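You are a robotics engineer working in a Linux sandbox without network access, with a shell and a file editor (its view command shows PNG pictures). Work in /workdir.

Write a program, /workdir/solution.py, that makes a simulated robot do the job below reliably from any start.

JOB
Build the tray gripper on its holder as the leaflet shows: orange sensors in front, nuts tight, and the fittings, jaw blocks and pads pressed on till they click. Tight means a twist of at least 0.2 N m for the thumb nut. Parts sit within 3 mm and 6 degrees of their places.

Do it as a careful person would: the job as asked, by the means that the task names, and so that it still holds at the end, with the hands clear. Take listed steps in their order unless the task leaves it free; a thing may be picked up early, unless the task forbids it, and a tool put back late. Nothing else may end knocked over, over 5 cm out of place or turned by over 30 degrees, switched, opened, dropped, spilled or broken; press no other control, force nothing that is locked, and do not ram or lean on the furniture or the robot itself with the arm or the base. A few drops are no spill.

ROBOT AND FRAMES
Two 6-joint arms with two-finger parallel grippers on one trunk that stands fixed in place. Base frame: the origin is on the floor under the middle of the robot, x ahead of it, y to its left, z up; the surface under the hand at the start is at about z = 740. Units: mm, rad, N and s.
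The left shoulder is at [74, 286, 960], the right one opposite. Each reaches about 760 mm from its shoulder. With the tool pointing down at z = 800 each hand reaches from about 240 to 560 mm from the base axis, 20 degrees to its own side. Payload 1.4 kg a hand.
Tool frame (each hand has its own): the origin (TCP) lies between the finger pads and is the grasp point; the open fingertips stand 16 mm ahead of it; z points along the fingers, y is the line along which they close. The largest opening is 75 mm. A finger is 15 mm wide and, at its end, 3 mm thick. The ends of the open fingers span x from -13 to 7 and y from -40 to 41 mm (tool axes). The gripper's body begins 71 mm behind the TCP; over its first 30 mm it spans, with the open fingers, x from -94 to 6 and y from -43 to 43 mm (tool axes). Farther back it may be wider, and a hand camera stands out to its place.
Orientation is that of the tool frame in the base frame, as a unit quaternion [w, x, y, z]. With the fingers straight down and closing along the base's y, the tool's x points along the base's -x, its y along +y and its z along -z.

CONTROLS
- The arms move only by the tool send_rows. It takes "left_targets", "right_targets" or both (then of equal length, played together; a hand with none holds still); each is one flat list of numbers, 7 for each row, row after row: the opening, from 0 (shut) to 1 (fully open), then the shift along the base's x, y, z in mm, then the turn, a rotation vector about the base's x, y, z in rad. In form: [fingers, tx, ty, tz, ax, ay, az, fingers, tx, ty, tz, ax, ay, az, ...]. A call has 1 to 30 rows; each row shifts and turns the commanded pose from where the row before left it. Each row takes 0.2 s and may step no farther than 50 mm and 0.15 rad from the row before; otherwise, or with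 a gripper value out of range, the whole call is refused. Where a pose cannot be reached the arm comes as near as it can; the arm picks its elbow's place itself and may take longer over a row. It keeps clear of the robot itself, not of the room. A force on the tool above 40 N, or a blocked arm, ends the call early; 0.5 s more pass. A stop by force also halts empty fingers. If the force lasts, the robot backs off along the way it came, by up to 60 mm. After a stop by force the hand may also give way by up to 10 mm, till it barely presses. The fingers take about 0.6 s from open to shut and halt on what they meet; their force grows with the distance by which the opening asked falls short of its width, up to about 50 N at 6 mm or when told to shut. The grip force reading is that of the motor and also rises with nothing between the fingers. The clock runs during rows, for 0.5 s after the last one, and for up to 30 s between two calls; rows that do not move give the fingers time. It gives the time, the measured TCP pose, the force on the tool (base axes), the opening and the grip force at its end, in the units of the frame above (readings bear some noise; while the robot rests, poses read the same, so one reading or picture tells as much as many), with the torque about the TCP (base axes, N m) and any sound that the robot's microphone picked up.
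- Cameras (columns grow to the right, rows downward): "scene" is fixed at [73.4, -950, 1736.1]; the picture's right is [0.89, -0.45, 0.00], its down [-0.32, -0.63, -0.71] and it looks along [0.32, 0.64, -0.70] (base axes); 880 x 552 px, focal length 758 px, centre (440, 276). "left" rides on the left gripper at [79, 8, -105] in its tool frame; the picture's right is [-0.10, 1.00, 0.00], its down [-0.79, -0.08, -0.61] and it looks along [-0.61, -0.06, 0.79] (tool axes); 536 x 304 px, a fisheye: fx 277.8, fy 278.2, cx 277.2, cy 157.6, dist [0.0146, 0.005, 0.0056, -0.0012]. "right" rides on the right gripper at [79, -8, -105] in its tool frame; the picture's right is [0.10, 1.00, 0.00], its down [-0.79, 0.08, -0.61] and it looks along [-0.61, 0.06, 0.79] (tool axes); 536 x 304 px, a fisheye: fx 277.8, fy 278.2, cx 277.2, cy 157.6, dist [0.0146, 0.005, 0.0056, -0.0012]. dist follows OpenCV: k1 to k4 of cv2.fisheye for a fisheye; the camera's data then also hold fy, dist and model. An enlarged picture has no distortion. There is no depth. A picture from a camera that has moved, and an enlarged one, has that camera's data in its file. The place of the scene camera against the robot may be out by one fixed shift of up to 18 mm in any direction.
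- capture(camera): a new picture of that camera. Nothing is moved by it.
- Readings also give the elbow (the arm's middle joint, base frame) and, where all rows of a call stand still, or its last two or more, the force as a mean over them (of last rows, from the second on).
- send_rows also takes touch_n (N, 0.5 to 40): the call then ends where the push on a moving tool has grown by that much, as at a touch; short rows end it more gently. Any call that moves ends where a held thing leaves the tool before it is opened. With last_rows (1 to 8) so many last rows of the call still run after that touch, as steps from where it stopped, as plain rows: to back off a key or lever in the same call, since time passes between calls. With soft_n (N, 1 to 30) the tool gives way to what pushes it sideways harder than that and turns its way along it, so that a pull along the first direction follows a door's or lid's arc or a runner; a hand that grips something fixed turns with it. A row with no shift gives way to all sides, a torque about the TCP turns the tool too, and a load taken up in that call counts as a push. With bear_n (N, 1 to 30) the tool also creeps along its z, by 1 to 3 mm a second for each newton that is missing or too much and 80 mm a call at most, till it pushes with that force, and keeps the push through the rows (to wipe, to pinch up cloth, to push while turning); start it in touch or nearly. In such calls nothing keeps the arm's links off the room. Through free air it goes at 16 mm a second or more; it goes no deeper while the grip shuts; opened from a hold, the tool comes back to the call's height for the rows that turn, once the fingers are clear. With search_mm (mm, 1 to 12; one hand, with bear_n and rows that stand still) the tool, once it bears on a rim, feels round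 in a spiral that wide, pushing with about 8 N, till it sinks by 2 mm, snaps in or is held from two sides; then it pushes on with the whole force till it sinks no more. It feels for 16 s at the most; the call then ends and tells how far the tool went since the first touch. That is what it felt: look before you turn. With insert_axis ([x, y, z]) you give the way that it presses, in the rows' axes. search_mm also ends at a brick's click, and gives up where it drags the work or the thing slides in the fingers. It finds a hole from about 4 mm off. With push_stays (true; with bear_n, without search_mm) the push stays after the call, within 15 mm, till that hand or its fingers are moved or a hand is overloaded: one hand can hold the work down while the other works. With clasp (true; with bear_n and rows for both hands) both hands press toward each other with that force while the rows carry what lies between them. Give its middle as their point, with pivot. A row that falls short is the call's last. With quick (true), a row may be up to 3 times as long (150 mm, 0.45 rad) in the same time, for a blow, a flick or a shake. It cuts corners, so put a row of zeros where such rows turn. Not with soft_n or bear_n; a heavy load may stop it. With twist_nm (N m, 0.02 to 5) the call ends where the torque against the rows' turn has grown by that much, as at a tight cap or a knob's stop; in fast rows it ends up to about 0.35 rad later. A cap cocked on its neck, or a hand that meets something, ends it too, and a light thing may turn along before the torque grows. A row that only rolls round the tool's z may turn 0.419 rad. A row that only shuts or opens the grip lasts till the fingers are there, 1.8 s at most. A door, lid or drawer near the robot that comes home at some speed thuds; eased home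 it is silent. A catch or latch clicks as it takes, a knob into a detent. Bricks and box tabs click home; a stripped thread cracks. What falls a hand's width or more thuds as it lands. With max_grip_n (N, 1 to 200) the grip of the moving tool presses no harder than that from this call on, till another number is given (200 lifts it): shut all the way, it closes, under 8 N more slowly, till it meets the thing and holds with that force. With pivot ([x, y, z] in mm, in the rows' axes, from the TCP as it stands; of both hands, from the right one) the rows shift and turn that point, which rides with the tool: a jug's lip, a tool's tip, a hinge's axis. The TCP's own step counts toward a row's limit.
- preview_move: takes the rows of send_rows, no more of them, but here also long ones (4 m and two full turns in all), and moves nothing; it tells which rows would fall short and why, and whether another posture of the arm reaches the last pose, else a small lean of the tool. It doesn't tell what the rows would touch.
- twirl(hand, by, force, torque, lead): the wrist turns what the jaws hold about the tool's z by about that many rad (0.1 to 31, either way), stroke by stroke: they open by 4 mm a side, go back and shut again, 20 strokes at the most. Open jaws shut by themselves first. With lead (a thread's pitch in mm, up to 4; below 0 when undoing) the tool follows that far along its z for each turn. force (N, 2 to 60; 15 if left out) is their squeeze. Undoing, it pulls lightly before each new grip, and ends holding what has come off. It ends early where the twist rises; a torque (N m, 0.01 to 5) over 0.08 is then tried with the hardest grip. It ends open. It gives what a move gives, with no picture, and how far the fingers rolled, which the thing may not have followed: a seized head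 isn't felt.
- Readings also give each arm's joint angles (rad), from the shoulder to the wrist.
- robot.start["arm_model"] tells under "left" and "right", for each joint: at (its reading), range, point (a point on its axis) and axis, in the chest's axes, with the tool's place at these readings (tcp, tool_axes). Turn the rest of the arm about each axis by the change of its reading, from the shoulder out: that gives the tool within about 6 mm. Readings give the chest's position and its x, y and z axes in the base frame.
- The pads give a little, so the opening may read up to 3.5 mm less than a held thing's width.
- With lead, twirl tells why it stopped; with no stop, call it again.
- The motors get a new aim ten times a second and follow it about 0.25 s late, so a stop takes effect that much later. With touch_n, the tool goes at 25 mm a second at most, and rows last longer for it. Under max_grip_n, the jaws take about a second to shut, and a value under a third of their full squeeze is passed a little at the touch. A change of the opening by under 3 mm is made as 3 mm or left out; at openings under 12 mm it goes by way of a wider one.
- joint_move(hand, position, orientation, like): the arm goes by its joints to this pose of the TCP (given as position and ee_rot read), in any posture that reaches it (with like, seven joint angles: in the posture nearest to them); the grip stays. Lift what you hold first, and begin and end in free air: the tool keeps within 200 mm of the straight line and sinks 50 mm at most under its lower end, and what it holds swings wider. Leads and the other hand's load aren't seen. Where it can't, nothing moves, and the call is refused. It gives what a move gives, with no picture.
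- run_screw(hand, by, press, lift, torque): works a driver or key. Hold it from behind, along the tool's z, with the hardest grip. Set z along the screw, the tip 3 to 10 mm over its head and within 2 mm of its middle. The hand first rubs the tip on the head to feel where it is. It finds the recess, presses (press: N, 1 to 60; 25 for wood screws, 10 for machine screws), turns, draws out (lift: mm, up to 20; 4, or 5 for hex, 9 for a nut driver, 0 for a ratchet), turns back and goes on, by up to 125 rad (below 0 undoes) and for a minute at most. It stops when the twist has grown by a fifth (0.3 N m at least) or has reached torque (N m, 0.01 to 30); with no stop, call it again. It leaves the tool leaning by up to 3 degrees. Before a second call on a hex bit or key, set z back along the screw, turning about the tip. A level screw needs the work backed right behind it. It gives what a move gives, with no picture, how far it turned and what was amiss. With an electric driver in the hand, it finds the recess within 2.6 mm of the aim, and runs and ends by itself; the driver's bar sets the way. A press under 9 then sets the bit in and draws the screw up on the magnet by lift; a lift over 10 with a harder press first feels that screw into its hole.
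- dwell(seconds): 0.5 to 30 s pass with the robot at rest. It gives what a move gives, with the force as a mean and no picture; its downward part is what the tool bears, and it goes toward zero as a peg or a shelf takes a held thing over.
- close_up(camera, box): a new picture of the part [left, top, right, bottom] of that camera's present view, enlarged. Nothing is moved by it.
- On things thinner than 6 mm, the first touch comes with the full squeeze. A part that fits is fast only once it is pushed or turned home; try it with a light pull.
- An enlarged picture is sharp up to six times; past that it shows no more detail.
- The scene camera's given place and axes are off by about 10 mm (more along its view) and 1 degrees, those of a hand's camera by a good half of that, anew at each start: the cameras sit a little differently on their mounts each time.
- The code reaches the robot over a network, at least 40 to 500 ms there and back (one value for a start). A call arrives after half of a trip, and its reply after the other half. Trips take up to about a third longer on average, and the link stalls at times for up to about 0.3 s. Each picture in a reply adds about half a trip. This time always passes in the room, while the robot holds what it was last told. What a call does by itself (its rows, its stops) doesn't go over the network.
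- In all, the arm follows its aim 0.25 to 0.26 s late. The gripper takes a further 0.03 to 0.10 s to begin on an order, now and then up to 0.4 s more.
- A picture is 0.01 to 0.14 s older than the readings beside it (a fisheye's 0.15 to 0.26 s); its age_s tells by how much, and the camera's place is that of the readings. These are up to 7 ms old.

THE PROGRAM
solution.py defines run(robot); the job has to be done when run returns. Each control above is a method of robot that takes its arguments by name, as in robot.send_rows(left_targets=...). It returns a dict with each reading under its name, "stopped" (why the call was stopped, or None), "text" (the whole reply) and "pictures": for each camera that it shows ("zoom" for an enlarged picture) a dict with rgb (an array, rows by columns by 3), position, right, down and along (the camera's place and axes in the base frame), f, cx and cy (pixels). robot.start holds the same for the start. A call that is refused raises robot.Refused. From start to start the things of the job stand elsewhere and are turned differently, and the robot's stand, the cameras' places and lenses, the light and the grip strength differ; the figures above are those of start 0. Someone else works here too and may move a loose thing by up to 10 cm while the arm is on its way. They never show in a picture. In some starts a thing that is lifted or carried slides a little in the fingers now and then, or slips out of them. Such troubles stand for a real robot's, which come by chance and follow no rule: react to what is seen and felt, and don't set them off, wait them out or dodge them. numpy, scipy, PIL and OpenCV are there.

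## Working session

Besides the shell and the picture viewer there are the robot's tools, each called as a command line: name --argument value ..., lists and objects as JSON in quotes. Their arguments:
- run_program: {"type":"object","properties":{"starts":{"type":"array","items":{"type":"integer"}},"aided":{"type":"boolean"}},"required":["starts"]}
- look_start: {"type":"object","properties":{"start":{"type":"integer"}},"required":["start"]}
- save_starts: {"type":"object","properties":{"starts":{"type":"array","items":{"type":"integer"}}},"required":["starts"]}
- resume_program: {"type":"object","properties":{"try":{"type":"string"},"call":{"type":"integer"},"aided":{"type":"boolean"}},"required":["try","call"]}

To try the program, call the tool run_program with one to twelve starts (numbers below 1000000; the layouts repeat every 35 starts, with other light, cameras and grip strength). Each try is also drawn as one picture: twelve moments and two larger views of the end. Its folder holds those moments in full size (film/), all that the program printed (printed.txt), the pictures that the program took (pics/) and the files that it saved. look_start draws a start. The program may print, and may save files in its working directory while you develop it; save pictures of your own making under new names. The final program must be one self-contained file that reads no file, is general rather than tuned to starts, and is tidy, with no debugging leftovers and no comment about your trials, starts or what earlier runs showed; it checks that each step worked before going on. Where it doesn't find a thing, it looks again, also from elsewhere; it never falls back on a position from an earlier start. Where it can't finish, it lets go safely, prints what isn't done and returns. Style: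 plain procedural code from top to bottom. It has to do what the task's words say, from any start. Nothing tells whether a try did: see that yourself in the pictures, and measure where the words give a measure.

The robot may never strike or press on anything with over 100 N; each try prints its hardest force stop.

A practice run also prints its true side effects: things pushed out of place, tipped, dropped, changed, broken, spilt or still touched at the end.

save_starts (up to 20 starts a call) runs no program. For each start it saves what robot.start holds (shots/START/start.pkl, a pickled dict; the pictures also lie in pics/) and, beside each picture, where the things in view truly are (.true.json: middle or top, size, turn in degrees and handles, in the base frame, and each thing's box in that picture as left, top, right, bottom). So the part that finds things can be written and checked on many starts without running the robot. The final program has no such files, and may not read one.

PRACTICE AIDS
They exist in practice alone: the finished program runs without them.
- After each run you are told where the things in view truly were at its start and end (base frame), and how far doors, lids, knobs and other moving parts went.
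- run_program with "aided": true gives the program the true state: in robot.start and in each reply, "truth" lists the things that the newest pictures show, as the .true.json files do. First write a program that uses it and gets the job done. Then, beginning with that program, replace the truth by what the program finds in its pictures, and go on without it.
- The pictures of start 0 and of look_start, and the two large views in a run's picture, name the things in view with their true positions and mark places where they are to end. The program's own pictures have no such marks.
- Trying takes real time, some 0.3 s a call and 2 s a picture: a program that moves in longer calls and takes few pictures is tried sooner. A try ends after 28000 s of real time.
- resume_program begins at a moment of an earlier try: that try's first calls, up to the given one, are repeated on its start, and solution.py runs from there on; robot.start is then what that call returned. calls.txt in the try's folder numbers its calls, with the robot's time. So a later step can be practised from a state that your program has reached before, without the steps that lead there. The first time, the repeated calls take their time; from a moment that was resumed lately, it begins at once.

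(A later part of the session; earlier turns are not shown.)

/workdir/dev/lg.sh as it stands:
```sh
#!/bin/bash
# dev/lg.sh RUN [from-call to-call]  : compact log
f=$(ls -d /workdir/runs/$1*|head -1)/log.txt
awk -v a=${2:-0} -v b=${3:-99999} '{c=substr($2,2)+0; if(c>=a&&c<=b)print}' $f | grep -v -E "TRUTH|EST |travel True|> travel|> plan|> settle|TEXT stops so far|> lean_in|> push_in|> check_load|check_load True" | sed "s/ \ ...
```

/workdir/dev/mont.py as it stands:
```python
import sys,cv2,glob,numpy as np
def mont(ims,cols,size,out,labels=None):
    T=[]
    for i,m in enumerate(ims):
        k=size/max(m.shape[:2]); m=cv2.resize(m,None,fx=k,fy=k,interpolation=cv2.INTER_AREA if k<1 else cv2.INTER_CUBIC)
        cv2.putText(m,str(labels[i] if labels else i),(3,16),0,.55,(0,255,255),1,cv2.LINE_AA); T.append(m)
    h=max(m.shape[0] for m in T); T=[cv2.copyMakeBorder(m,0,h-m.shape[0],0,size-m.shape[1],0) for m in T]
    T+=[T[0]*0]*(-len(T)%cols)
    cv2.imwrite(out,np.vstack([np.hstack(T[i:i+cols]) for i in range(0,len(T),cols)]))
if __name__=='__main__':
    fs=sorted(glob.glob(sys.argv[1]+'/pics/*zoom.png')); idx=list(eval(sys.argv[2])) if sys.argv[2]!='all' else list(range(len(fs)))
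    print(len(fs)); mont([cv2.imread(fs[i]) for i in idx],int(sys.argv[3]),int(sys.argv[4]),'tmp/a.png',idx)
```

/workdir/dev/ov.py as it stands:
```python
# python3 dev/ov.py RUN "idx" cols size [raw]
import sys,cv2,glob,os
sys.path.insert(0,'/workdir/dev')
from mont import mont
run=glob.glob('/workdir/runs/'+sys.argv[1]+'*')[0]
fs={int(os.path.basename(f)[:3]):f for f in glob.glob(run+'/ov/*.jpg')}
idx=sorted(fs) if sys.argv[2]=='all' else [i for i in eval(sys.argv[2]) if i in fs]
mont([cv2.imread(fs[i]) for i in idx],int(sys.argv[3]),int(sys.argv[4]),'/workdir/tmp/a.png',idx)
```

View /workdir/runs/025_start19/film.png

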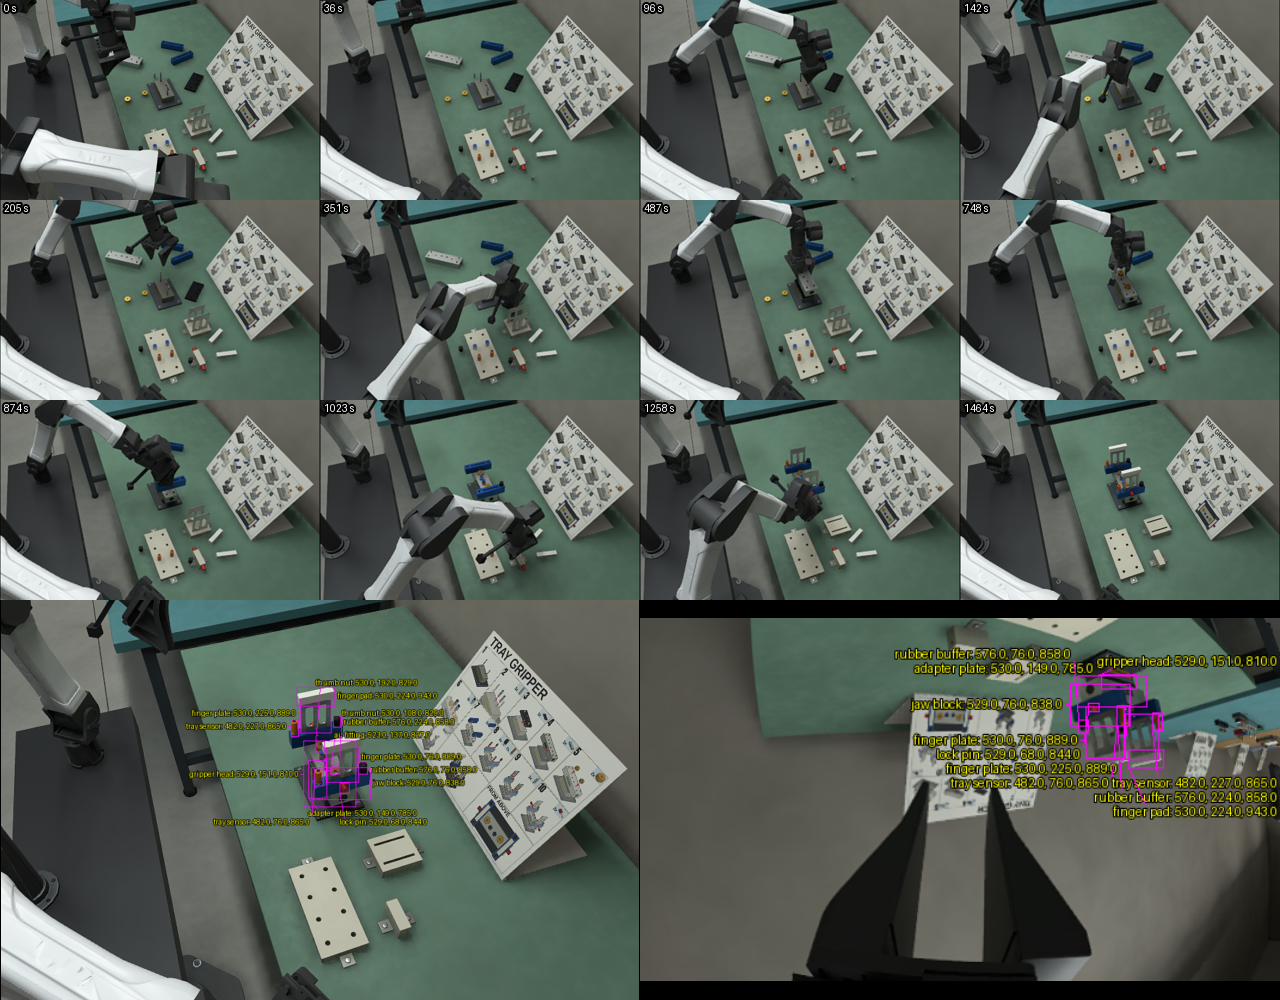

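```bash
cd /workdir; for s in 2 6 7; do echo == $s; python3 dev/sm.py 025_start$s/ | sed 's/ sk0,0//g' | cut -c1-230; done; grep -h "way_aside [a-z]" runs/025_*/log.txt | grep "<" | grep -v None | cut -c1-200
```

```text
== 2
== 025_start2
survey 98.9 p 22 
dowel c32 p22: [r t18s0>t18s0] L5.89 p0.18 @[0. 0. 0.6] y-0.0 t0.2  68s
dowel c58 p31: [l t18s0>t18s0] L5.67 p-0.4 @[-0. -0.1 0.4] y-0.0 t0.3  67s
adapter c86 p40: [r t36s0>t36s0 sl0.5 sk0,15] L49.8 p-0.8 @[0.2 -0.3 0.3] y-0.3 t0.0  73s
head c111 p49: [l t18s0>t18s0] L44.4 L38.6 p28.3 L16.4 p-1.0 @[-0.2 0.4 0. ] y-0.3 t0.1  146s
nut c149 p60: [r t18s0>t18s0] L6.27 p6.0 @[0. -0.1 6.2] y53.2 t0.2  235s
nut c209 p74: [l t27s0>t27s0] L6.06 p5.86 @[0.1 -0.1 6. ] y6.9 t0.2  231s
fitting c273 p88: [r t18s0>t18s0] L8.34 p1.25 L0.58 L-0.4 <snap> L-2.2 @[-0. -0. 0.2] y-0.0 t0.3  90s
fitting c304 p97: [r t27s0>t27s0] L11.6 L5.99 p1.04 L-0.0 L-0.7 <snap> L-3.2 @[-0. 0. 0.1] y-0.0 t0.2  125s
jaw c341 p108: [l t36s0>t36s0] L3.04 p0.24 L-0.5 <snap> L-2.8 @[0.3 -0.1 0.1] y-0.2 t0.2  98s
jaw c370 p117: [l t18s0>t18s0 LAY] [l t9s0>t90s90] L1.78 p1.56 L0.76 <snap> L-0.7 @[0.2 0.1 -0.1] y0.5 t0.2  164s
buffer c414 p130: [r t27s0>t27s0] L8.34 p0.35 @[0.1 -0.1 0.1] y0.0 t0.6  69s
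buffer c440 p139: [r t54s0>t54s0] L8.49 p0.46 @[0.1 -0.1 0.1] y0.0 t0.3  62s
sensor c464 p148: [r t9s0>t9s0] L6.1 p0.52 @[-0. -0. 0.1] y-0.0 t0.6  58s
sensor c488 p157: [r t27s0>t27s0] L8.53 p0.33 @[-0. -0.1 0.3] y0.0 t1.2  90s
plate c512 p166: [r t27s1>t27s0] L17.7 L12.6 p-0.5 @[-0.1 -0. -0.1] y-0.1 t1.8  103s
plate c537 p175: [r t46s2>t45s0] L18.2 L7.05 p1.61 @[-0.1 0. 0.1] y0.0 t1.0  101s
pin c564 p184: [r t-17s15>t-9s0] !check_load(c578) L24.0 !check_load(c584) !check_load(c584) L17.3 p-0.3 GO_AND_SEE @[-0.1 -0.1 0.3] y-0.0 t1.4  112s
pin c595 p194: [r t-18s15>t-75s75] !check_load(c608) !check_load(c611) L25.0 !check_load(c617) !check_load(c620) L20.9 p0.69 @[-0.1 0.1 0.3] y0.0 t1.0  101s
pad c629 p203: [r t27s0>t27s2] L5.75 p1.87 L0.19 <snap> L-1.8 @[0.6 0.1 0.1] y0.3 t0.5  120s
pad c668 p216: [r t45s0>t45s1] L1.36 p-0.2 L0.13 <snap> L-2.0 @[0.1 -0.1 -0.2] y0.1 t0.2  118s
 !review(c722) missing [] 2366.2s
== 6
== 025_start6
survey 90.4 p 25 
dowel c34 p25: [l t9s0>t9s0] FORGET(dowel c37) - !take(c37) GO_AND_SEE FOUND [l t27s0>t27s0] !check_load(c53) L4.44 p0.2 @[0.2 -0.3 0.6] y0.0 t0.5  86s
dowel c66 p37: [r t36s0>t36s0] <thud> STOP(c78 row 11: the held thing left the tool [reset] {'heard': 'thud) <T : thud> FORGET(dowel c78) !travel(c78) !bring(c78) !install(c78) GO_AND_SEE FOUND [l t18s0>t18s0 LAY] [r t-27s0>t63s0]
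adapter c125 p55: [l t9s0>t9s0] L50.1 p0.12 @[-0.2 0.1 0.2] y-0.1 t0.1  78s
head c151 p64: [l t9s0>t9s0] L45.5 L42.6 L37.4 p27.9 L26.6 p27.0 FEEL p-0.0 @[-0.2 0.4 0.2] y-0.1 t0.3  159s
nut c192 p77: [l t18s0>t18s0] L6.65 p6.52 @[0. -0. 6.4] y-45.1 t0.1  189s
nut c248 p91: [l t9s0>t9s0] L6.79 p6.25 @[0.1 -0.1 6.2] y-37.4 t0.3  187s
fitting c306 p105: [l t27s0>t27s0] !check_load(c314) L10.2 L9.76 L6.43 p0.95 L0.48 L0.06 <snap> L-2.0 @[-0. -0. 0.1] y0.0 t0.3  120s
fitting c342 p116: [l t27s0>t27s0] L5.77 p0.77 L0.25 L-0.2 <snap> L-2.4 @[-0.1 0.1 0.1] y-0.0 t1.6  82s
jaw c371 p125: [l t18s0>t18s0] L6.59 L3.03 p0.95 L-0.1 <snap> L-2.0 @[-0.1 0.3 0.1] y0.2 t0.1  92s
jaw c398 p134: [l t27s0>t90s90] L5.24 p2.12 L1.65 L0.95 <snap> L-0.8 @[-0. 0.1 0. ] y1.1 t0.2  100s
buffer c428 p143: [r t36s0>t36s0] L7.03 p1.85 L-0.8 p-0.5 @[-0.1 -0. -0.2] y0.0 t0.4  76s
buffer c457 p152: [l t18s0>t18s0] !check_load(c467) L6.68 p1.1 @[0.1 -0. 0.2] y0.0 t0.2  59s
sensor c482 p161: [r t18s0>t18s0] L5.49 p0.35 @[0.1 0. 0.4] y0.0 t1.0  56s
sensor c506 p170: [l t36s0>t36s0] L7.38 p-0.1 @[-0. 0. -0.1] y0.0 t0.2  86s
plate c531 p179: [r t36s2>t36s0] L20.2 L15.7 p-0.4 @[-0.1 -0. 0.3] y-0.1 t0.1  107s
plate c563 p190: [l t55s2>t54s0] L14.4 p-0.0 @[0.1 0.1 -0.2] y0.1 t0.2  86s
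pin c589 p199: [r t-39s30>t-51s45] !check_load(c601) !check_load(c603) L17.7 p-0.5 @[-0. -0. 0.2] y-0.0 t1.0  70s
pin c612 p206: [l t53s30>t60s45] !check_load(c625) !check_load(c627) L16.2 p10.9 L5.46 p6.14 L3.9 p4.05 L2.24 p1.1 @[-0.1 -0.4 2.8] y0.0 t1.9 PRESS_ON_TOP @[-0.2 -0.4 2.2] y0.0 t1.3 PRESS_ON_TOP @[0. -0.4 1.1] y0.0 t1.2  160s
pad c667 p219: [r t36s0>t36s0] L1.11 p1.18 L-0.1 <snap> L-2.9 @[0.1 -0. -0.2] y-0.7 t1.8  104s
pad c707 p232: [r t45s0>t45s0 LAY] STOP(c720 row 4: the held thing left the tool [reset]) FORGET(pad c720) !set_down(c720) GO_AND_SEE FOUND [l t18s0>t18s0] L4.09 p0.12 L-0.0 <snap> L-2.4 @[0.2 -0.2 -0.1] y1.2 t0.4  136s
 !review(c764) missing [] 2301.5s
== 7
== 025_start7
survey 87.9 p 20 
dowel c29 p20: [r t9s0>t9s0] L6.02 p0.46 @[-0. -0.1 0.6] y-0.0 t0.5  68s
dowel c55 p29: [r t9s0>t9s0] !check_load(c70) L11.6 !check_load(c77) L7.45 p0.75 @[-0. -0.1 0.1] y-0.0 t0.3  76s
adapter c85 p40: [r t27s0>t27s0] L48.8 p0.45 @[-0.5 0.1 0.2] y-0.2 t0.2  66s
head c110 p49: [l t9s0>t9s0] !check_load(c125) !check_load(c129) !check_load(c133) !aim(c133) !find_mouth(c133) !check_load(c137) !check_load(c140) !check_load(c144) !check_load(c148) !aim(c148) !find_mouth(c148) !check_load(c152)
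nut c204 p88: [r t9s0>t9s0] L10.1 p7.6 @[-0. 0.1 6.2] y96.6 t0.1  204s
nut c261 p102: [l t9s0>t9s0] L10.3 L6.89 p6.54 @[-0. -0.1 6.2] y-74.9 t0.2  200s
fitting c322 p116: [r t9s0>t9s0] L9.87 L3.86 p1.65 L0.58 L0.34 <snap> L-2.0 @[-0. 0. 0.] y0.0 t0.3  110s
fitting c354 p125: [r t9s0>t9s0] !check_load(c366) !check_load(c369) L11.8 L8.31 p1.91 L0.77 L0.21 <snap> L-1.4 @[0. 0.1 0. ] y0.0 t0.1  103s
jaw c389 p136: [l t27s0>t27s0] L8.12 L6.74 L2.76 p0.69 L0.28 <snap> L-1.6 @[0.1 -0.1 -0. ] y-0.1 t0.2  137s
jaw c429 p147: [l t18s0>t18s0] L2.99 p0.97 L1.27 <snap> L-0.8 @[0.9 2.2 -0.5] y-0.4 t0.2  88s
buffer c456 p156: [r t18s0>t18s0] !check_load(c473) L5.45 p0.58 @[0.3 -0. 0. ] y0.0 t0.9  62s
buffer c482 p165: [r t27s0>t27s0] L13.8 L13.6 L13.7 L9.25 p2.14 L0.19 p1.12 @[-0. -0.1 0.2] y-0.0 t0.1  149s
sensor c529 p180: [r t9s0>t9s0] L11.9 L12.3 L12.3 L14.3 L7.89 p0.72 @[-0. -0.1 0.1] y-0.0 t0.8  158s
sensor c581 p197: [r t18s0>t18s0] L6.37 p0.53 @[0.1 0. 0.2] y0.0 t0.1  80s
plate c610 p208: [r t18s1>t18s0] L15.8 p0.45 @[-0. -0. -0.3] y-0.1 t1.0  75s
plate c634 p217: [r t36s2>t36s0] L15.3 p-0.6 @[-0.1 -0.1 -0.2] y-0.1 t0.9  64s
pin c659 p226: [r t-10s0>t-18s15] !check_load(c670) !check_load(c673) L25.1 !check_load(c679) L22.7 L15.5 p8.45 L5.75 p5.86 L3.95 p2.07 L-0.4 p-0.5 GO_AND_SEE @[0. -0.1 0.6] y0.0 t1.3  136s
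pin c701 p235: [r t-1s0>t45s45] !check_load(c715) !check_load(c718) L11.1 p0.05 @[0.2 -0.3 0.6] y0.0 t1.0  72s
pad c728 p242: [r t18s0>t18s1] L4.07 p1.06 L0.19 <snap> L-1.9 @[0.3 -0.1 -0.1] y-1.3 t0.2  91s
pad c756 p251: [r t36s0>t36s1] L10.7 L0.86 p0.57 L1.11 <snap> L-1.4 @[0.1 -0. 0.1] y0.1 t0.5  142s
 !review(c816) missing [] 2528.2s
 445.0 c142   < way_aside leg [566. -20. 756.] cost11.5 right w16 sl0 sk0,0 t27s0>t27s0 [362.  18. 740.] yaw90.0 tilt0.0
```

```bash
cd /workdir; python3 dev/sm.py 025_start7/ | grep ^head | cut -c1-1200; W=170 dev/lg.sh 025_start7 121 137
```

```text
head c110 p49: [l t9s0>t9s0 sk0,0] !check_load(c125) !check_load(c129) !check_load(c133) !aim(c133) !find_mouth(c133) !check_load(c137) !check_load(c140) !check_load(c144) !check_load(c148) !aim(c148) !find_mouth(c148) !check_load(c152) !check_load(c156) !check_load(c160) !check_load(c164) !aim(c164) !find_mouth(c164) !install(c165) PUT_AWAY [l t27s0>t27s0 sk0,0] L34.6 p29.0 L28.7 p28.6 FEEL p0.51 @[-0.2 0.3 0.1] y-0.1 t0.3  322s
c121 PIC 53 l zoom f438
c121 fit holder n16 e1.00 c1.00 s5.3 r5 [-3.5 0.2 -2.6] 0.5deg
c121 fit nut n33 e0.27 c0.50 s0.4 r3 [-0.1 0.6 0.3] 0.2deg
c121 fit head n180 e0.83 c1.00 s0.5 r3 [-0. -0. -0.1] 0.2deg
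c121 fit head wide n180 e0.83 c1.00 s0.3 r24 [-0. -0. -0.] 0.3deg
c121 fit head wide n180 e0.83 c1.00 s0.3 r40 [-0. -0. -0.] 0.3deg
c122 PIC 54 r zoom f1167
c122 fit holder n130 e0.88 c0.41 s2.8 r8 [-1.1 0.5 -0.3] 0.5deg
c122 fit jaw n138 e0.93 c1.00 s7.5 r2 [-1. -0.7 -0.9] 0.3deg
c122 fit jaw n37 e0.43 c0.38 s1.7 r2 [-0.5 -0.1 -0.5] 0.1deg
c122 fit adapter n121 e0.95 c0.97 s0.9 r1 [-0.5 -0.5 0.3] 0.1deg
c122 fit dowel n18 e0.89 c1.00 s0.6 r1 [0.1 -0.2 0.1] 0.0deg
c122 fit dowel n34 e0.94 c1.00 s0.1 r1 [0. 0. 0.1] 0.1deg
c122 fit head n223 e0.43 c0.96 s33.1 r5 [-0.5 1.8 -4.4] 1.8deg
c122 fit head wide n242 e0.76 c1.00 s30.1 r22 [-3.3 -0.6 -5.5] 1.1deg
c122 fit head wide n241 e0.76 c1.00 s20.1 r41 [-3.5 -1.1 -5.3] 1.1deg
c122 < bring [0. 0. 0.] yaw0.0 tilt0.0 
c122 > find_mouth left head [0. 0. 0.] yaw0.0 tilt0.0
c122 > aim left head [0. 0. 0.] yaw0.0 tilt0.0
c123 l n3 o0 [-0.8 1. -18.7] {'touch_n': 8} -> t199.7 [427.8, 1.7, 860.4] F [1.7, -2.1, -4.9] gap 51.8 53.8 
c124 PIC 55 l zoom f471
c124 fit rack n19 e0.42 c1.00 s1.6 r3 [0.7 -1.4 2.6] 0.3deg
c124 fit rack wobble n26 e0.58 c1.00 s2.5 r9 [1.8 -5. 6.6] 0.9deg
c124 fit holder n19 e1.00 c1.00 s42.6 r4 [4.2 -3.1 5.3] 1.2deg
c124 fit holder wobble n18 e0.94 c1.00 s1.7 r13 [-4.7 0.9 -1.2] 0.9deg
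c124 fit block n14 e0.14 c0.50 s0.8 r7 [2.3 1.2 -1.7] 0.4deg
c124 fit nut n73 e0.38 c0.50 s27.1 r8 [2. -10.8 -8.1] 1.4deg
c124 fit plate n14 e0.79 c1.00 s17.6 r7 [-6.2 -8.1 7.2] 1.9deg
c124 fit head n206 e0.21 c0.98 s38.3 r6 [-0.6 -1.8 6.5] 0.3deg
c124 fit head wide n174 e0.78 c1.00 s14.8 r20 [-0.1 -3. 8.7] 1.1deg
c124 fit head wide n178 e0.78 c1.00 s4.5 r36 [-0.1 -3. 8.7] 1.1deg
c125 PIC 56 r zoom f1155
c125 fit holder n136 e0.71 c0.67 s2.1 r1 [-0.1 -0.3 0.4] 0.2deg
c125 fit holder wobble n132 e0.71 c0.67 s1.5 r24 [-0.5 -1.2 1. ] 0.3deg
c125 fit jaw n124 e0.78 c0.87 s1.4 r1 [-0. 0. -0.4] 0.1deg
c125 fit adapter n124 e0.93 c0.95 s0.4 r1 [-0.3 -0.3 0.1] 0.1deg
c125 fit dowel n18 e0.89 c1.00 s0.3 r1 [0.1 -0.1 0. ] 0.0deg
c125 fit dowel n34 e0.62 c1.00 s0.1 r1 [0. -0. 0.] 0.1deg
c125 fit head n223 e0.19 c0.97 s16.4 r8 [2. 0.1 -8.6] 1.0deg
c125 fit head wide n238 e0.69 c1.00 s60.8 r22 [-3.9 2.6 -9.7] 1.8deg
c125 fit head wide n239 e0.72 c1.00 s39.6 r40 [-4.4 1.6 -9.4] 1.9deg
c125 < check_load False 
c126 l n2 o0 [-2.4 1.8 2.3] -> t202.8 [426.6, 3.9, 864.8] F [-1.4, 1.1, -5.9] gap 51.8 53.8 
c127 l n2 o0 [-0.8 1.4 -11.7] {'touch_n': 8} -> t204.4 [425.7, 4.7, 857.8] F [-0.3, 0.6, 0.0] gap 51.8 54.5 row 2: TOUCH 
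c128 PIC 57 l zoom f438
c128 fit holder n19 e0.16 c1.00 s1.9 r8 [-0.9 -0.2 -0.4] 0.2deg
c128 fit holder wobble n17 e1.00 c1.00 s2.2 r14 [-5.1 0.9 -1.1] 1.0deg
c128 fit nut n43 e0.58 c0.90 s58.4 r10 [3.8 -15.4 -17.1] 1.8deg
c128 fit head n172 e0.84 c1.00 s1.1 r3 [0. 0.1 -0. ] 0.6deg
c128 fit head wide n177 e0.84 c1.00 s0.4 r23 [0.1 0.1 -0. ] 0.6deg
c128 fit head wide n174 e0.85 c1.00 s0.3 r40 [0.1 0.1 -0. ] 0.6deg
c129 PIC 58 r zoom f1151
c129 fit holder n134 e0.68 c0.67 s6.6 r1 [0.4 -0.4 0. ] 0.1deg
c129 fit holder wobble n133 e0.68 c0.67 s1.1 r24 [0.2 -1.2 0.4] 0.3deg
c129 fit jaw n134 e0.77 c0.87 s8.0 r1 [0.8 0.2 -0.7] 0.1deg
c129 fit adapter n125 e0.90 c0.91 s5.1 r1 [0.2 -0.6 -0.1] 0.1deg
c129 fit dowel n19 e0.26 c1.00 s0.6 r1 [0.1 -0.1 -0. ] 0.1deg
c129 fit dowel n34 e0.21 c0.20 s0.2 r1 [-0. 0. 0.] 0.0deg
c129 fit head n233 e0.27 c0.93 s46.3 r9 [0.7 17. -10.7] 4.7deg
c129 fit head wide n238 e0.33 c1.00 s29.5 r22 [-0.2 14.3 -13.3] 1.7deg
c129 fit head wide n235 e0.47 c1.00 s23.3 r40 [-1.9 13.2 -13. ] 2.6deg
c129 < check_load False 
c130 l n2 o0 [-3.6 0.4 2.4] -> t207.6 [424.1, 3.6, 858.3] F [-3.0, 2.8, -3.9] gap 51.8 53.4 
c131 l n2 o0 [-2.3 1.6 -5.8] {'touch_n': 8} -> t208.9 [425.4, 4.6, 857.8] F [-2.1, 3.0, -1.8] gap 51.8 54.5 row 2: TOUCH 
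c132 PIC 59 l zoom f434
c132 fit holder n18 e1.00 c1.00 s11.1 r10 [-2. 0.3 -1. ] 0.5deg
c132 fit nut n62 e0.10 c0.38 s4.1 r9 [0.7 -5.5 -3.3] 0.7deg
c132 fit head n172 e0.81 c1.00 s0.4 r3 [0. 0. -0.] 0.2deg
c132 fit head wide n173 e0.81 c1.00 s0.4 r23 [0.1 0. -0. ] 0.3deg
c132 fit head wide n175 e0.81 c1.00 s0.3 r39 [0.1 0. -0. ] 0.3deg
c133 PIC 60 r zoom f1155
c133 fit holder n133 e0.67 c0.67 s12.2 r1 [0.7 -0.3 -0.1] 0.1deg
c133 fit holder wobble n133 e0.62 c0.67 s1.3 r24 [0.4 -1.4 0.4] 0.3deg
c133 fit jaw n124 e0.68 c0.85 s9.1 r1 [0.9 0.2 -0.6] 0.2deg
c133 fit adapter n125 e0.90 c0.91 s10.0 r1 [0.4 -0.7 -0.1] 0.1deg
c133 fit dowel n19 e0.32 c1.00 s0.4 r1 [-0. 0. 0.] 0.0deg
c133 fit dowel n34 e0.21 c0.40 s0.2 r1 [0. -0. 0.] 0.1deg
c133 fit head n236 e0.21 c0.93 s23.9 r8 [1.3 7.2 -10.9] 2.1deg
c133 fit head wide n234 e0.24 c1.00 s32.2 r22 [0.7 12.4 -15.3] 0.9deg
c133 fit head wide n235 e0.43 c1.00 s28.7 r40 [-0.7 16.2 -14. ] 2.9deg
c133 < check_load False 
c133 < aim False 
c133 < find_mouth False 
c134 l n2 o0 [0.1 -0. 5. ] -> t211.9 [425.3, 4.1, 859.2] F [-1.6, 0.3, -6.0] gap 51.8 54.2 
c134 > bring left head
c135 l n4 o0 [-2.7 1.9 15.4] -> t213.6 [423.1, 5.6, 872.1] F [-0.4, -0.1, -5.6] gap 51.8 54.2 
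c136 PIC 61 l zoom f434
c136 fit holder n17 e1.00 c1.00 s18.5 r9 [-3.2 0.2 -0.2] 0.7deg
c136 fit holder wobble n18 e1.00 c1.00 s0.8 r14 [-3.2 0.6 -0.6] 0.6deg
c136 fit nut n35 e0.26 c0.11 s3.2 r10 [1. 5.4 -5.1] 1.0deg
c136 fit head n172 e0.80 c1.00 s0.4 r3 [0. -0. -0.] 0.2deg
c136 fit head wide n173 e0.79 c1.00 s0.4 r23 [0.1 -0. 0. ] 0.3deg
c136 fit head wide n174 e0.78 c1.00 s0.3 r39 [0.1 -0. 0. ] 0.3deg
c137 PIC 62 r zoom f1158
c137 fit holder n136 e0.67 c0.48 s7.5 r1 [0.5 -0.3 0. ] 0.2deg
c137 fit holder wobble n135 e0.67 c0.48 s0.6 r23 [0.4 -0.5 0.2] 0.2deg
c137 fit jaw n155 e0.85 c0.96 s5.4 r1 [0.6 -0.1 -0.2] 0.3deg
c137 fit jaw n20 e0.05 c0.12 s6.5 r2 [2.2 -1.4 -0.3] 0.2deg
c137 fit adapter n123 e0.95 c0.95 s3.5 r1 [0.1 -0.6 -0. ] 0.1deg
c137 fit dowel n19 e0.21 c1.00 s0.5 r1 [0. -0.1 0. ] 0.1deg
c137 fit dowel n34 e0.68 c1.00 s2.3 r1 [0.2 -0.2 -0.1] 0.3deg
c137 fit head n233 e0.29 c0.89 s40.9 r10 [2.6 17.7 -12.4] 3.7deg
c137 fit head wide n251 e0.25 c1.00 s33.0 r23 [-0.5 -0.5 -17.1] 1.6deg
c137 fit head wide n235 e0.44 c1.00 s31.3 r40 [-1.5 16.5 -14.7] 3.4deg
c137 < check_load False 
c137 < bring [0. 0. 0.] yaw0.0 tilt0.0 
c137 > find_mouth left head [0. 0. 0.] yaw0.0 tilt0.0
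c137 > aim left head [0. 0. 0.] yaw0.0 tilt0.0
```

```bash
cd /workdir; cat src/40_filter.py; grep -n "^def " src/50_vision.py
```

```text
# ---------------------------------------------------------------------------------- the estimate
# world["x"] and world["P"] are the mean and covariance of all errors. An arm has a small twist
# on its mount and, per joint, an offset, a give under weight, a play by direction and a wobble that changes
# as it moves. A thing (a camera too) has a small twist on its frame, which is given in the frame of what it is on.
# world["unseen"] tells how easily a missing thing could have been overlooked at each point of
# TABLE_GRID, and world["green"] how much more often than not the table's top was seen there.

TABLE_GRID = np.stack(np.meshgrid(np.arange(190, 811, 20.), np.arange(-640, 641, 20.), [TABLE + 9]), axis=-1).reshape(-1, 3)
WOBBLE = np.array([.05, .05, .06, .15, .15, .15]) * DEG
ARM_MEAN = np.ravel([(0, 0, 0, 0, -.7, 0), (0, .55, 0, 0, 0, 0), (0, .03, .02, .5, .55, .22),
                     (-.08, -.025, 0, .01, -.03, -.05), np.zeros(6)]) * DEG
ARM_SIGMA = np.ravel([(3 / DEG, 3 / DEG, 2.5 / DEG, .3, .4, 0), (.5, .4, .5, 2.5, 2, 2), (0, .025, .045, .25, .4, .3),
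                      (.04, .025, .03, .06, .07, .07), WOBBLE / DEG]) * DEG


def new_errors(mean, covariance):
    """Adds entries to the estimate and gives their slice."""
    n = len(world["x"])
    world["x"] = np.r_[world["x"], mean]
    world["P"] = np.pad(world["P"], (0, len(mean)))
    world["P"][n:, n:] = covariance
    return slice(n, len(world["x"]))


def new_arm(hand):
    """An arm's mount and swing make up for what the offsets of its wrist do to the place of a tool that points down."""
    A = np.eye(30)
    A[0, 9], A[1, 10], A[6, 10] = 240, -45, -.28
    at = new_errors(ARM_MEAN, A @ np.diag(ARM_SIGMA ** 2) @ A.T)
    return {"kind": "hand", "name": hand, "mount": slice(at.start, at.start + 6), "at": slice(at.start + 6, at.stop),
            "holds": None, "lag": np.zeros(6), "green": np.array([-.25, -.16, 4.6]), "opening": 1., "parked": False}


def new_thing(kind):
    return {"kind": kind, "at": new_errors(np.zeros(6), np.eye(6)), "on": None, "base": np.eye(4),
            "known": False, "done": False, "last": None, "misses": 0}


def locate_hand(arm, read):
    """The true tool frame for a reading, and how it changes with the estimate."""
    hand, load = arm["name"], KINDS[arm["holds"]["kind"]]["mass"] if arm["holds"] else 0
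    _, points, axes = skeleton(hand, joints_for(hand, read, as_read=True)[0], as_read=True)
    factors = np.array([np.ones(6), gravity_torques(read, points, axes, load), arm["lag"], np.ones(6)])
    errors = (world["x"][arm["at"]].reshape(4, 6) * factors).sum(0)
    T, J, before = mount_of(hand) @ shift(-BASE[hand]), np.zeros((6, len(world["x"]))), []
    for point, axis, error in zip(points, axes, errors):
        R = turn(axis * error)
        before.append((apply(T, point), T[:3, :3] @ axis))
        T = T @ frame(R, point - R @ point)
    points, axes = np.swapaxes(before, 0, 1)
    J[:, arm["mount"]] = adjoint(mount_of(hand))
    J[:, arm["at"]] = np.tile(np.c_[np.cross(points, axes), axes].T, 4) * factors.ravel()
    return T @ read, J


def locate(thing):
    """The frame of an arm's tool or of a thing in the base frame, and how it changes with the estimate."""
    if thing is None:
        return np.eye(4), np.zeros((6, len(world["x"])))
    if thing["kind"] == "hand":
        return locate_hand(thing, thing["read"])
    T, J = locate(thing["on"])
    T = T @ thing["base"] @ twist(world["x"][thing["at"]])
    J[:, thing["at"]] += adjoint(T)
    return T, J


def pose(thing):
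    return locate(thing)[0]


def middle(thing):
    return apply(pose(thing), SHAPES[thing["kind"]]["middle"])


def relation(thing, other):
    """The frame of a thing in that of another, and how it changes (as a twist of the thing)."""
    (T, J), (U, K) = locate(thing), locate(other)
    return inverse(U) @ T, adjoint(inverse(T)) @ (J - K)


def reading_for(arm, T):
    """What the arm reads when its tool truly is at T."""
    read = T
    for _ in range(4):
        read = read @ inverse(locate_hand(arm, read)[0]) @ T
    return read


def put(thing, on, base, covariance):
    """Gives a thing a new place and forgets the old one."""
    at = thing["at"]
    thing.update(on=on, base=base, known=True)
    world["x"][at], world["P"][at], world["P"][:, at] = 0, 0, 0
    world["P"][at, at] = covariance


def attach(thing, on, spin=np.eye(4)):
    """Lets a thing ride on something else, from where it is; spin moves its frame within its own symmetry."""
    base, H = relation(thing, on)
    A = np.eye(len(world["x"]))
    A[thing["at"]] = adjoint(inverse(spin)) @ H
    world["P"] = A @ world["P"] @ A.T
    world["x"][thing["at"]] = 0
    thing.update(on=on, base=base @ spin)


def forget(thing):
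    """Gives up a thing's place. It is most likely to be found near there."""
    thing.update(last=middle(thing), known=False, on=None, misses=0)
    world["unseen"] = np.ones(len(TABLE_GRID))


def loosen(thing, covariance):
    world["P"][thing["at"], thing["at"]] += covariance


def play(thing, along, around, point=None):
    """A covariance for a thing that shifts and turns about its middle, with the axes of the base frame."""
    A = adjoint(frame(pose(thing)[:3, :3].T, SHAPES[thing["kind"]]["middle"] if point is None else point))
    return without_spin(thing["kind"], A @ spread(np.zeros(3), along, around) @ A.T)


def without_spin(kind, covariance):
    keep = np.r_[np.ones(5), 1e-2 if KINDS[kind].get("sides") == ROUND else 1]
    return covariance * np.outer(keep, keep)


def wobble_of(arm):
    return slice(arm["at"].stop - 6, arm["at"].stop)


def shake(arm, amount, extra=0.):
    """After a move of that many rad, part of the wobble is new."""
    at, kept = wobble_of(arm), np.exp(-amount / .6)
    world["x"][at] *= kept
    world["P"][at] *= kept
    world["P"][:, at] *= kept
    world["P"][at, at] += np.diag(WOBBLE ** 2) * (1 - kept ** 2 + extra)


def correct(measure, weight, pull=0.):
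    """Takes in a measurement: measure() gives values h and their change; they cost h.weight.h / 2 - pull.h."""
    x, P = world["x"].copy(), world["P"]
    for _ in range(3):
        h, H = measure()
        gain = P @ H.T @ np.linalg.inv(np.eye(len(h)) + weight @ H @ P @ H.T)
        world["x"] = x + gain @ (pull - weight @ (h - H @ (world["x"] - x)))
    P = P - gain @ weight @ (H @ P)
    world["P"] = (P + P.T) / 2


def correct_relation(thing, other, T, weight, pull=0.):
    """Takes in that a thing is at T in the frame of another, in the directions that have weight."""
    def measure():
        U, H = relation(thing, other)
        return untwist(inverse(T) @ U), H
    correct(measure, weight, pull)


def within_table(points):
    """How far points are inside the table's edges, seen from above."""
    lines = ConvexHull(TABLE_GRID[world["green"] > 0, :2]).equations
    return -(points[..., :2] @ lines[:, :2].T + lines[:, 2]).max(-1)


def other_arm(arm):
    return world[HANDS[arm["name"] == "left"]]


def things(*kinds):
    return [t for t in world["things"] if t["known"] and (not kinds or t["kind"] in kinds)]


def loose_things():
    return [t for t in things() if t["on"] is None and t["kind"] not in FIXTURES]


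def bodies(but=()):
    """The shapes and frames of all that stands about."""
    return [(SHAPES[t["kind"]], pose(t)) for t in things() if not any(t is b for b in but)] + [(SHELF, np.eye(4))]


3:def project(pic, points):
13:def rays(pic, pixels):
24:def lens_of(data):
30:def camera_frame(data):
34:def colour_maps(arm, rgb):
50:def edge_maps(smooth):
61:def coarser(edges, colours):
70:def read_picture(arm, data):
80:def inside(pic, pixels, border=3):
84:def look_up(maps, level, pixels, channels):
90:def unblocked(eye, points, blockers, shrink=.3):
105:def hidden(eye, points, blockers, shrink=.3):
110:def outline(body, eye):
127:def coloured(body, up):
134:def hands_in(pic):
138:def in_view(pic, body, C, blockers):
153:def image_edges(pic, C, points, directions):
162:def turns_of(normals):
167:def search(pic, C, covariance, points, directions, patches):
193:def edge_peaks(pic, pixels, normals, reach):
206:def match(pic, body, start, covariance, blockers):
255:def convincing(fit, edges=.5):
265:def merit(fit, T=np.eye(4)):
270:def try_fit(pic, thing, at=slice(0), doubt=np.zeros((0, 0))):
276:def accept(pic, thing, fit):
281:def observe(pic, thing, doubts=(), at=None, edges=.5):
298:def observe_fingers(pic):
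310:def take_bearings(pic, but=()):
327:def forget_the_gone(pic):
337:def table_points(pic, pixels, height=0.):
344:def note_table(pic):
352:def pixel_grid(pic):
357:def full_size(pic, values):
363:def open_pixels(pic):
374:def blobs(pic, mask):
383:def guess(pic, kind, rest, pixels, area, free):
407:def stands_alone(pic, body, T, free):
416:def has_room(pic, kind, T):
422:def try_place(pic, thing, T, reach):
440:def settle(pic, thing, fit):
453:def edges_found(pic, body, C, blockers):
459:def turn_over(pic, thing):
472:def identify(pic, thing, pixels, area, free):
494:def recognise(pic, kinds):
```

```bash
cd /workdir; python3 dev/ov.py 025_start7 "[52,53,54,55,56,58]" 3 520
```

```text
(no output)
```

View /workdir/tmp/a.png

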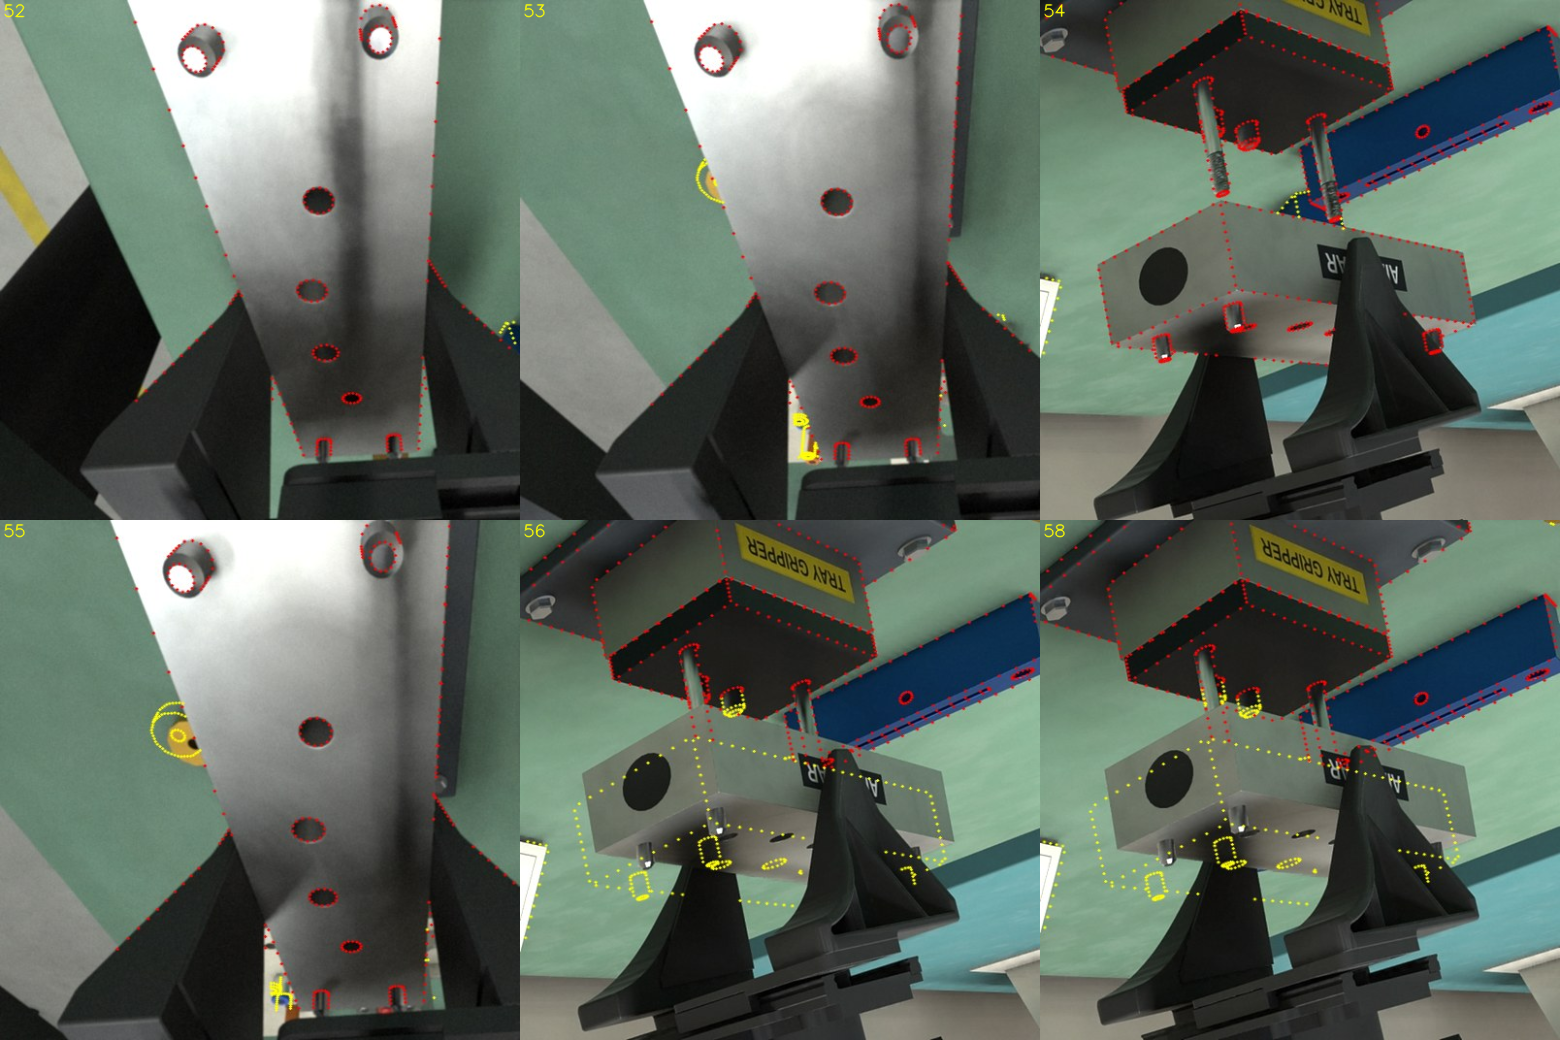

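```bash
cd /workdir; sed -n 160,336p src/50_vision.py; W=170 dev/lg.sh 025_start7 111 121 | cut -c1-150
```

```text
def turns_of(normals):
    """Which of the eight edge maps goes with each normal."""
    return np.round(np.arctan2(normals[:, 1], normals[:, 0]) * 8 / np.pi).astype(int) % 8


def search(pic, C, covariance, points, directions, patches):
    """The twist at which edges and colours agree best, found by a swarm that narrows step by step,
    and over how many pixels it was sought."""
    random = world["random"]
    keep = random.permutation(len(points))[:110]
    points, directions, patches = points[keep], directions[keep], patches[random.permutation(len(patches))[:50]]
    _, normals, moves = image_edges(pic, C, points, directions)
    stiffness, prior = np.einsum("nij,nik->jk", moves, moves) / len(points), np.linalg.inv(covariance)
    scale = reach = np.sqrt(np.trace(stiffness @ covariance))
    every, turns, colours = np.vstack([points, patches[:, :3]]), turns_of(normals), patches[:, 6].astype(int)
    swarm = 1.4 * random.standard_normal((900, 6)) @ np.linalg.cholesky(covariance).T
    swarm[:300] *= random.random((300, 1))
    while True:
        scale *= .55
        level = int(np.clip(np.log2(scale / 1.3), 0, 5))
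        pixels = project(pic, apply(C @ twist(swarm), every))
        score = look_up(pic["edges"], level, pixels[:, :len(points)], turns).mean(1) - .002 * (swarm @ prior * swarm).sum(1)
        if len(patches):
            score += .6 * look_up(pic["colours"], max(level - 1, 0), pixels[:, len(points):], colours).sum(1) / (len(patches) + 2)
        best = swarm[np.argsort(-score)[:25]]
        if scale < 1.2:
            return best[0], reach
        jitter = np.linalg.cholesky(np.linalg.inv(2 * prior + stiffness / (.4 * scale) ** 2))
        swarm = np.vstack([best, best[(25 * random.random(275) ** 2).astype(int)] + random.standard_normal((275, 6)) @ jitter.T])


def edge_peaks(pic, pixels, normals, reach):
    """Where, along each normal, the picture has edges, and how strong they are."""
    steps = np.arange(-reach - 1, reach + 1.01, .5)
    profile = 0
    for aside in (-1.5, 0, 1.5):
        at = (pixels[:, None] + steps[:, None] * normals[:, None] + aside * normals[:, None, ::-1] * [1, -1]).astype(np.float32)
        profile = profile + cv2.remap(pic["smooth"], at[..., 0], at[..., 1], cv2.INTER_CUBIC, borderMode=cv2.BORDER_REPLICATE) / 3
    slope = length(profile[:, 2:] - profile[:, :-2])
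    before, here, after = slope[:, :-2], slope[:, 1:-1], slope[:, 2:]
    peak = (here >= before) & (here > after) & (here > .8 + 1.5 * pic["noise"])
    return steps[2:-2] + .25 * (before - after) / np.minimum(before - 2 * here + after, -1e-6), np.where(peak, np.minimum(here, 20), 0)


def match(pic, body, start, covariance, blockers):
    """Fits a shape to a picture, from the frame start in the camera's. None if too little of it is in view."""
    view = in_view(pic, body, start, blockers)
    if len(view[0]) < 12:
        return None
    covariance = covariance + spread(body["middle"], .1, .1)
    change, reach = search(pic, start, covariance, *view)
    C = start @ twist(change)
    points, directions, patches = in_view(pic, body, C, blockers)
    if len(points) < 12:
        return None
    distance = length(apply(C, points.mean(0)))
    blur = max(.55, .12 * pic["f"][0] / distance)
    prior, rows = np.linalg.inv(4 * covariance), np.arange(len(points))
    for width in (3 * blur, 2 * blur, 1.3 * blur, blur):
        pixels, normals, moves = image_edges(pic, C, points, directions)
        offsets, strengths = edge_peaks(pic, pixels, normals, np.ceil(2.5 * width))
        J, step, so_far = np.einsum("ni,nij->nj", normals, moves), np.zeros(6), untwist(inverse(start) @ C)
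        for _ in range(3):
            chosen = (strengths / (1 + ((offsets - (J @ step)[:, None]) / width) ** 2)).argmax(1)
            found, offset = strengths[rows, chosen] > 0, offsets[rows, chosen]
            weights = found / (1 + ((offset - J @ step) / width) ** 2) ** 2 / (2 * blur) ** 2
            weight = J.T @ (J * weights[:, None])
            step = np.linalg.solve(weight + prior, J.T @ (weights * offset) - prior @ so_far)
        C = C @ twist(step)
    hits = found & (np.abs(offset - J @ step) < 1.5 * blur)
    agree = look_up(pic["colours"], 0, project(pic, apply(C, patches[:, :3])), patches[:, 6].astype(int))

    # The flanks of a lying dowel mirror the table. A grey stripe of its size is as good as its outline.
    beside = pixels + normals * np.sign(((pixels - pixels.mean(0)) * normals).sum(1))[:, None] * 2 * pic["f"][0] / distance
    stripe = (body is SHAPES["dowel"] and len(agree) > 14 and agree.mean() > .9
              and look_up(pic["colours"], 0, beside, GREY).mean() < .25)

    # The shape itself is not exact, which limits what one picture can tell. A plate seen edge-on tells only its plane.
    size, slack = np.sqrt(points.var(0).sum()), .06 + .25 * distance / pic["f"][0]
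    sight = unit(inverse(C)[:3, 3] - points.mean(0))
    floor = spread(points.mean(0), slack, 1.5 * slack / size / DEG)
    floor[:3, :3] += np.outer(sight, sight) * (distance * slack / size) ** 2
    if body is SHAPES["plate"] and abs(sight[1]) < .25:
        floor += spread(points.mean(0), (8, 0, 8), (0, 5, 3))
    damping = np.linalg.inv(np.eye(6) + weight @ floor)
    weight, pull = damping @ weight, damping @ (J.T @ (weights * (offset - J @ step)))
    off = pull + weight @ untwist(inverse(start) @ C)
    surprise = off @ np.linalg.pinv(weight + weight @ covariance @ weight, 1e-9, True) @ off
    return {"C": C, "weight": (weight + weight.T) / 2, "pull": pull, "surprise": surprise, "count": len(points),
            "edges": max(hits.mean(), .88 * stripe), "colours": (agree.sum() + 1) / (len(agree) + 1), "reach": reach,
            "scale": distance / pic["f"][0]}


def convincing(fit, edges=.5):
    """Whether a fit finds well over that share of its edges: the more so, the wider it was sought.
    Where very many edges are there, glare or shade may hide the colours."""
    if fit is None or fit["count"] * (fit["edges"] - .3) < 5:
        return False
    luck, sure = 2 * np.log2(max(fit["reach"] / 2, 1)), fit["count"] * (fit["edges"] - .75)
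    return (fit["count"] * (fit["edges"] - edges) > luck
            and (fit["count"] * (fit["edges"] - .55) > luck + 16 or fit["colours"] > (.35 if sure > 4 else .6)))


def merit(fit, T=np.eye(4)):
    """How well a fit of a thing at T explains the picture; upright is the more likely."""
    return fit["count"] * (fit["edges"] - .5) + 15 * fit["colours"] + 3 * T[2, 2] if fit else -np.inf


def try_fit(pic, thing, at=slice(0), doubt=np.zeros((0, 0))):
    """Fits a thing where it is thought to be; doubt is a further covariance of the errors at."""
    C, H = relation(thing, pic["arm"]["camera"])
    return match(pic, SHAPES[thing["kind"]], C, H @ world["P"] @ H.T + H[:, at] @ doubt @ H[:, at].T, bodies(but=[thing]))


def accept(pic, thing, fit):
    correct_relation(thing, pic["arm"]["camera"], fit["C"], fit["weight"], fit["pull"])
    thing["seen"] = world["pictures"]


def observe(pic, thing, doubts=(), at=None, edges=.5):
    """Takes in what a picture shows of a thing, even if its place (or the errors at) changed by one of these covariances."""
    fit, at, change = try_fit(pic, thing), at or thing["at"], 0.
    for doubt in doubts:
        plausible = convincing(fit, edges) and fit["surprise"] < 14
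        if plausible and fit["edges"] > .85:
            break
        other = try_fit(pic, thing, at, doubt)
        if convincing(other, edges) and (merit(other) - merit(fit)) / (2 + .04 * other["count"]) > (1 if plausible else -1):
            fit, change = other, doubt
    if not convincing(fit, edges) or fit["surprise"] > 30:
        return False
    world["P"][at, at] += change
    accept(pic, thing, fit)
    return True


def observe_fingers(pic):
    """The fingers in the picture tell how the camera sits on the hand."""
    arm = pic["arm"]
    C, H = relation(arm, arm["camera"])
    load = [(SHAPES[arm["holds"]["kind"]], pose(arm["holds"]))] if arm["holds"] else []
    fit = match(pic, pic["hand"], C, H @ world["P"] @ H.T, load)
    if not convincing(fit, .6):
        return False
    accept(pic, arm, fit)
    return True


def take_bearings(pic, but=()):
    """Takes in the things that stand about in a picture, the firmest and largest first."""
    view, count = inverse(pose(pic["arm"]["camera"])), 0
    for thing in sorted(things(), key=lambda t: (t["kind"] not in FIXTURES, t["kind"] == "plate", -SHAPES[t["kind"]]["radius"])):
        body = SHAPES[thing["kind"]]
        if thing["kind"] == "leaflet" or any(thing is b for b in but) or thing["on"] and thing["on"]["kind"] == "hand":
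            continue
        corners = apply(view @ pose(thing), body["edges"][::4, :3])
        large = body["radius"] * pic["f"][0] / length(corners.mean(0)) > 30
        if count < 5 and large and (inside(pic, project(pic, corners)) & (corners[:, 2] > 10)).mean() > .25:
            doubts = [] if count or thing["kind"] == "plate" else [np.diag(16 * WOBBLE ** 2)]
            count += observe(pic, thing, doubts, wobble_of(pic["arm"]), .63)
    return count


# ---------------------------------------------------------------------------------- finding things

def forget_the_gone(pic):
    """Gives up the places of loose parts where the picture shows the bare table instead."""
    for thing in loose_things():
        C = relation(thing, pic["arm"]["camera"])[0]
        patches = in_view(pic, SHAPES[thing["kind"]], C, bodies(but=[thing]))[2]
        green = look_up(pic["colours"], 0, project(pic, apply(C, patches[:, :3])), GREEN)
        if thing.get("seen") != world["pictures"] and length(C[:3, 3]) < 400 and green.sum() > 2 + .45 * len(green):
            forget(thing)


c111 r n14 o62 [-127. -388.6 169.9] -> t179.6 [302.9, -405.0, 1016.2] F [0.0, -0.7, 0.9] gap 62.1 0.1 
c112 l n13 o62 [15.9 -98.4 -205.8] -> t183.0 [303.7, 293.1, 798.9] F [1.6, 0.0, -0.4] gap 61.9 0.0 
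c113 PIC 50 l zoom f554
c113 fit head n225 e0.87 c1.00 s2.9 r8 [1.3 -0.1 0.9] 0.4deg
c114 l n5 o62 [1.6 -7.6 -37.7] -> t185.4 [304.9, 285.5, 762.6] F [-0.6, -0.3, 0.9] gap 61.9 0.0 
c115 PIC 51 l zoom f446
c115 fit head n222 e0.81 c1.00 s5.6 r4 [-0.1 -1.1 -0.2] 0.1deg
c115 fit head wide n217 e0.80 c1.00 s0.1 r34 [-0.1 -1.1 -0.2] 0.2deg
c116 l n2 o62 [-0.1 -0.7 -3.1] -> t187.2 [304.8, 285.2, 759.2] F [0.0, -0.1, 0.1] gap 61.9 0.1 
c117 l n1 o0 [0. 0. 0.] -> t188.9 [304.9, 285.2, 759.2] F [-1.0, 0.7, 0.6] gap 51.8 54.3 
c118 l n3 o0 [0.3 0.1 29.9] -> t190.3 [304.4, 283.7, 787.0] F [-0.1, 0.3, -5.5] gap 51.8 54.3 
c119 PIC 52 l zoom f433
c119 fit head n180 e0.86 c1.00 s1.7 r4 [0. -0.2 -0.3] 0.5deg
c119 < take True 
c119 > install left head
c119 > bring left head
c120 l n22 o0 [125.8 -281. 94.4] -> t196.2 [429.8, 0.2, 880.8] F [-1.2, 1.0, -5.4] gap 51.8 53.9 
c121 PIC 53 l zoom f438
c121 fit holder n16 e1.00 c1.00 s5.3 r5 [-3.5 0.2 -2.6] 0.5deg
c121 fit nut n33 e0.27 c0.50 s0.4 r3 [-0.1 0.6 0.3] 0.2deg
c121 fit head n180 e0.83 c1.00 s0.5 r3 [-0. -0. -0.1] 0.2deg
c121 fit head wide n180 e0.83 c1.00 s0.3 r24 [-0. -0. -0.] 0.3deg
c121 fit head wide n180 e0.83 c1.00 s0.3 r40 [-0. -0. -0.] 0.3deg
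```

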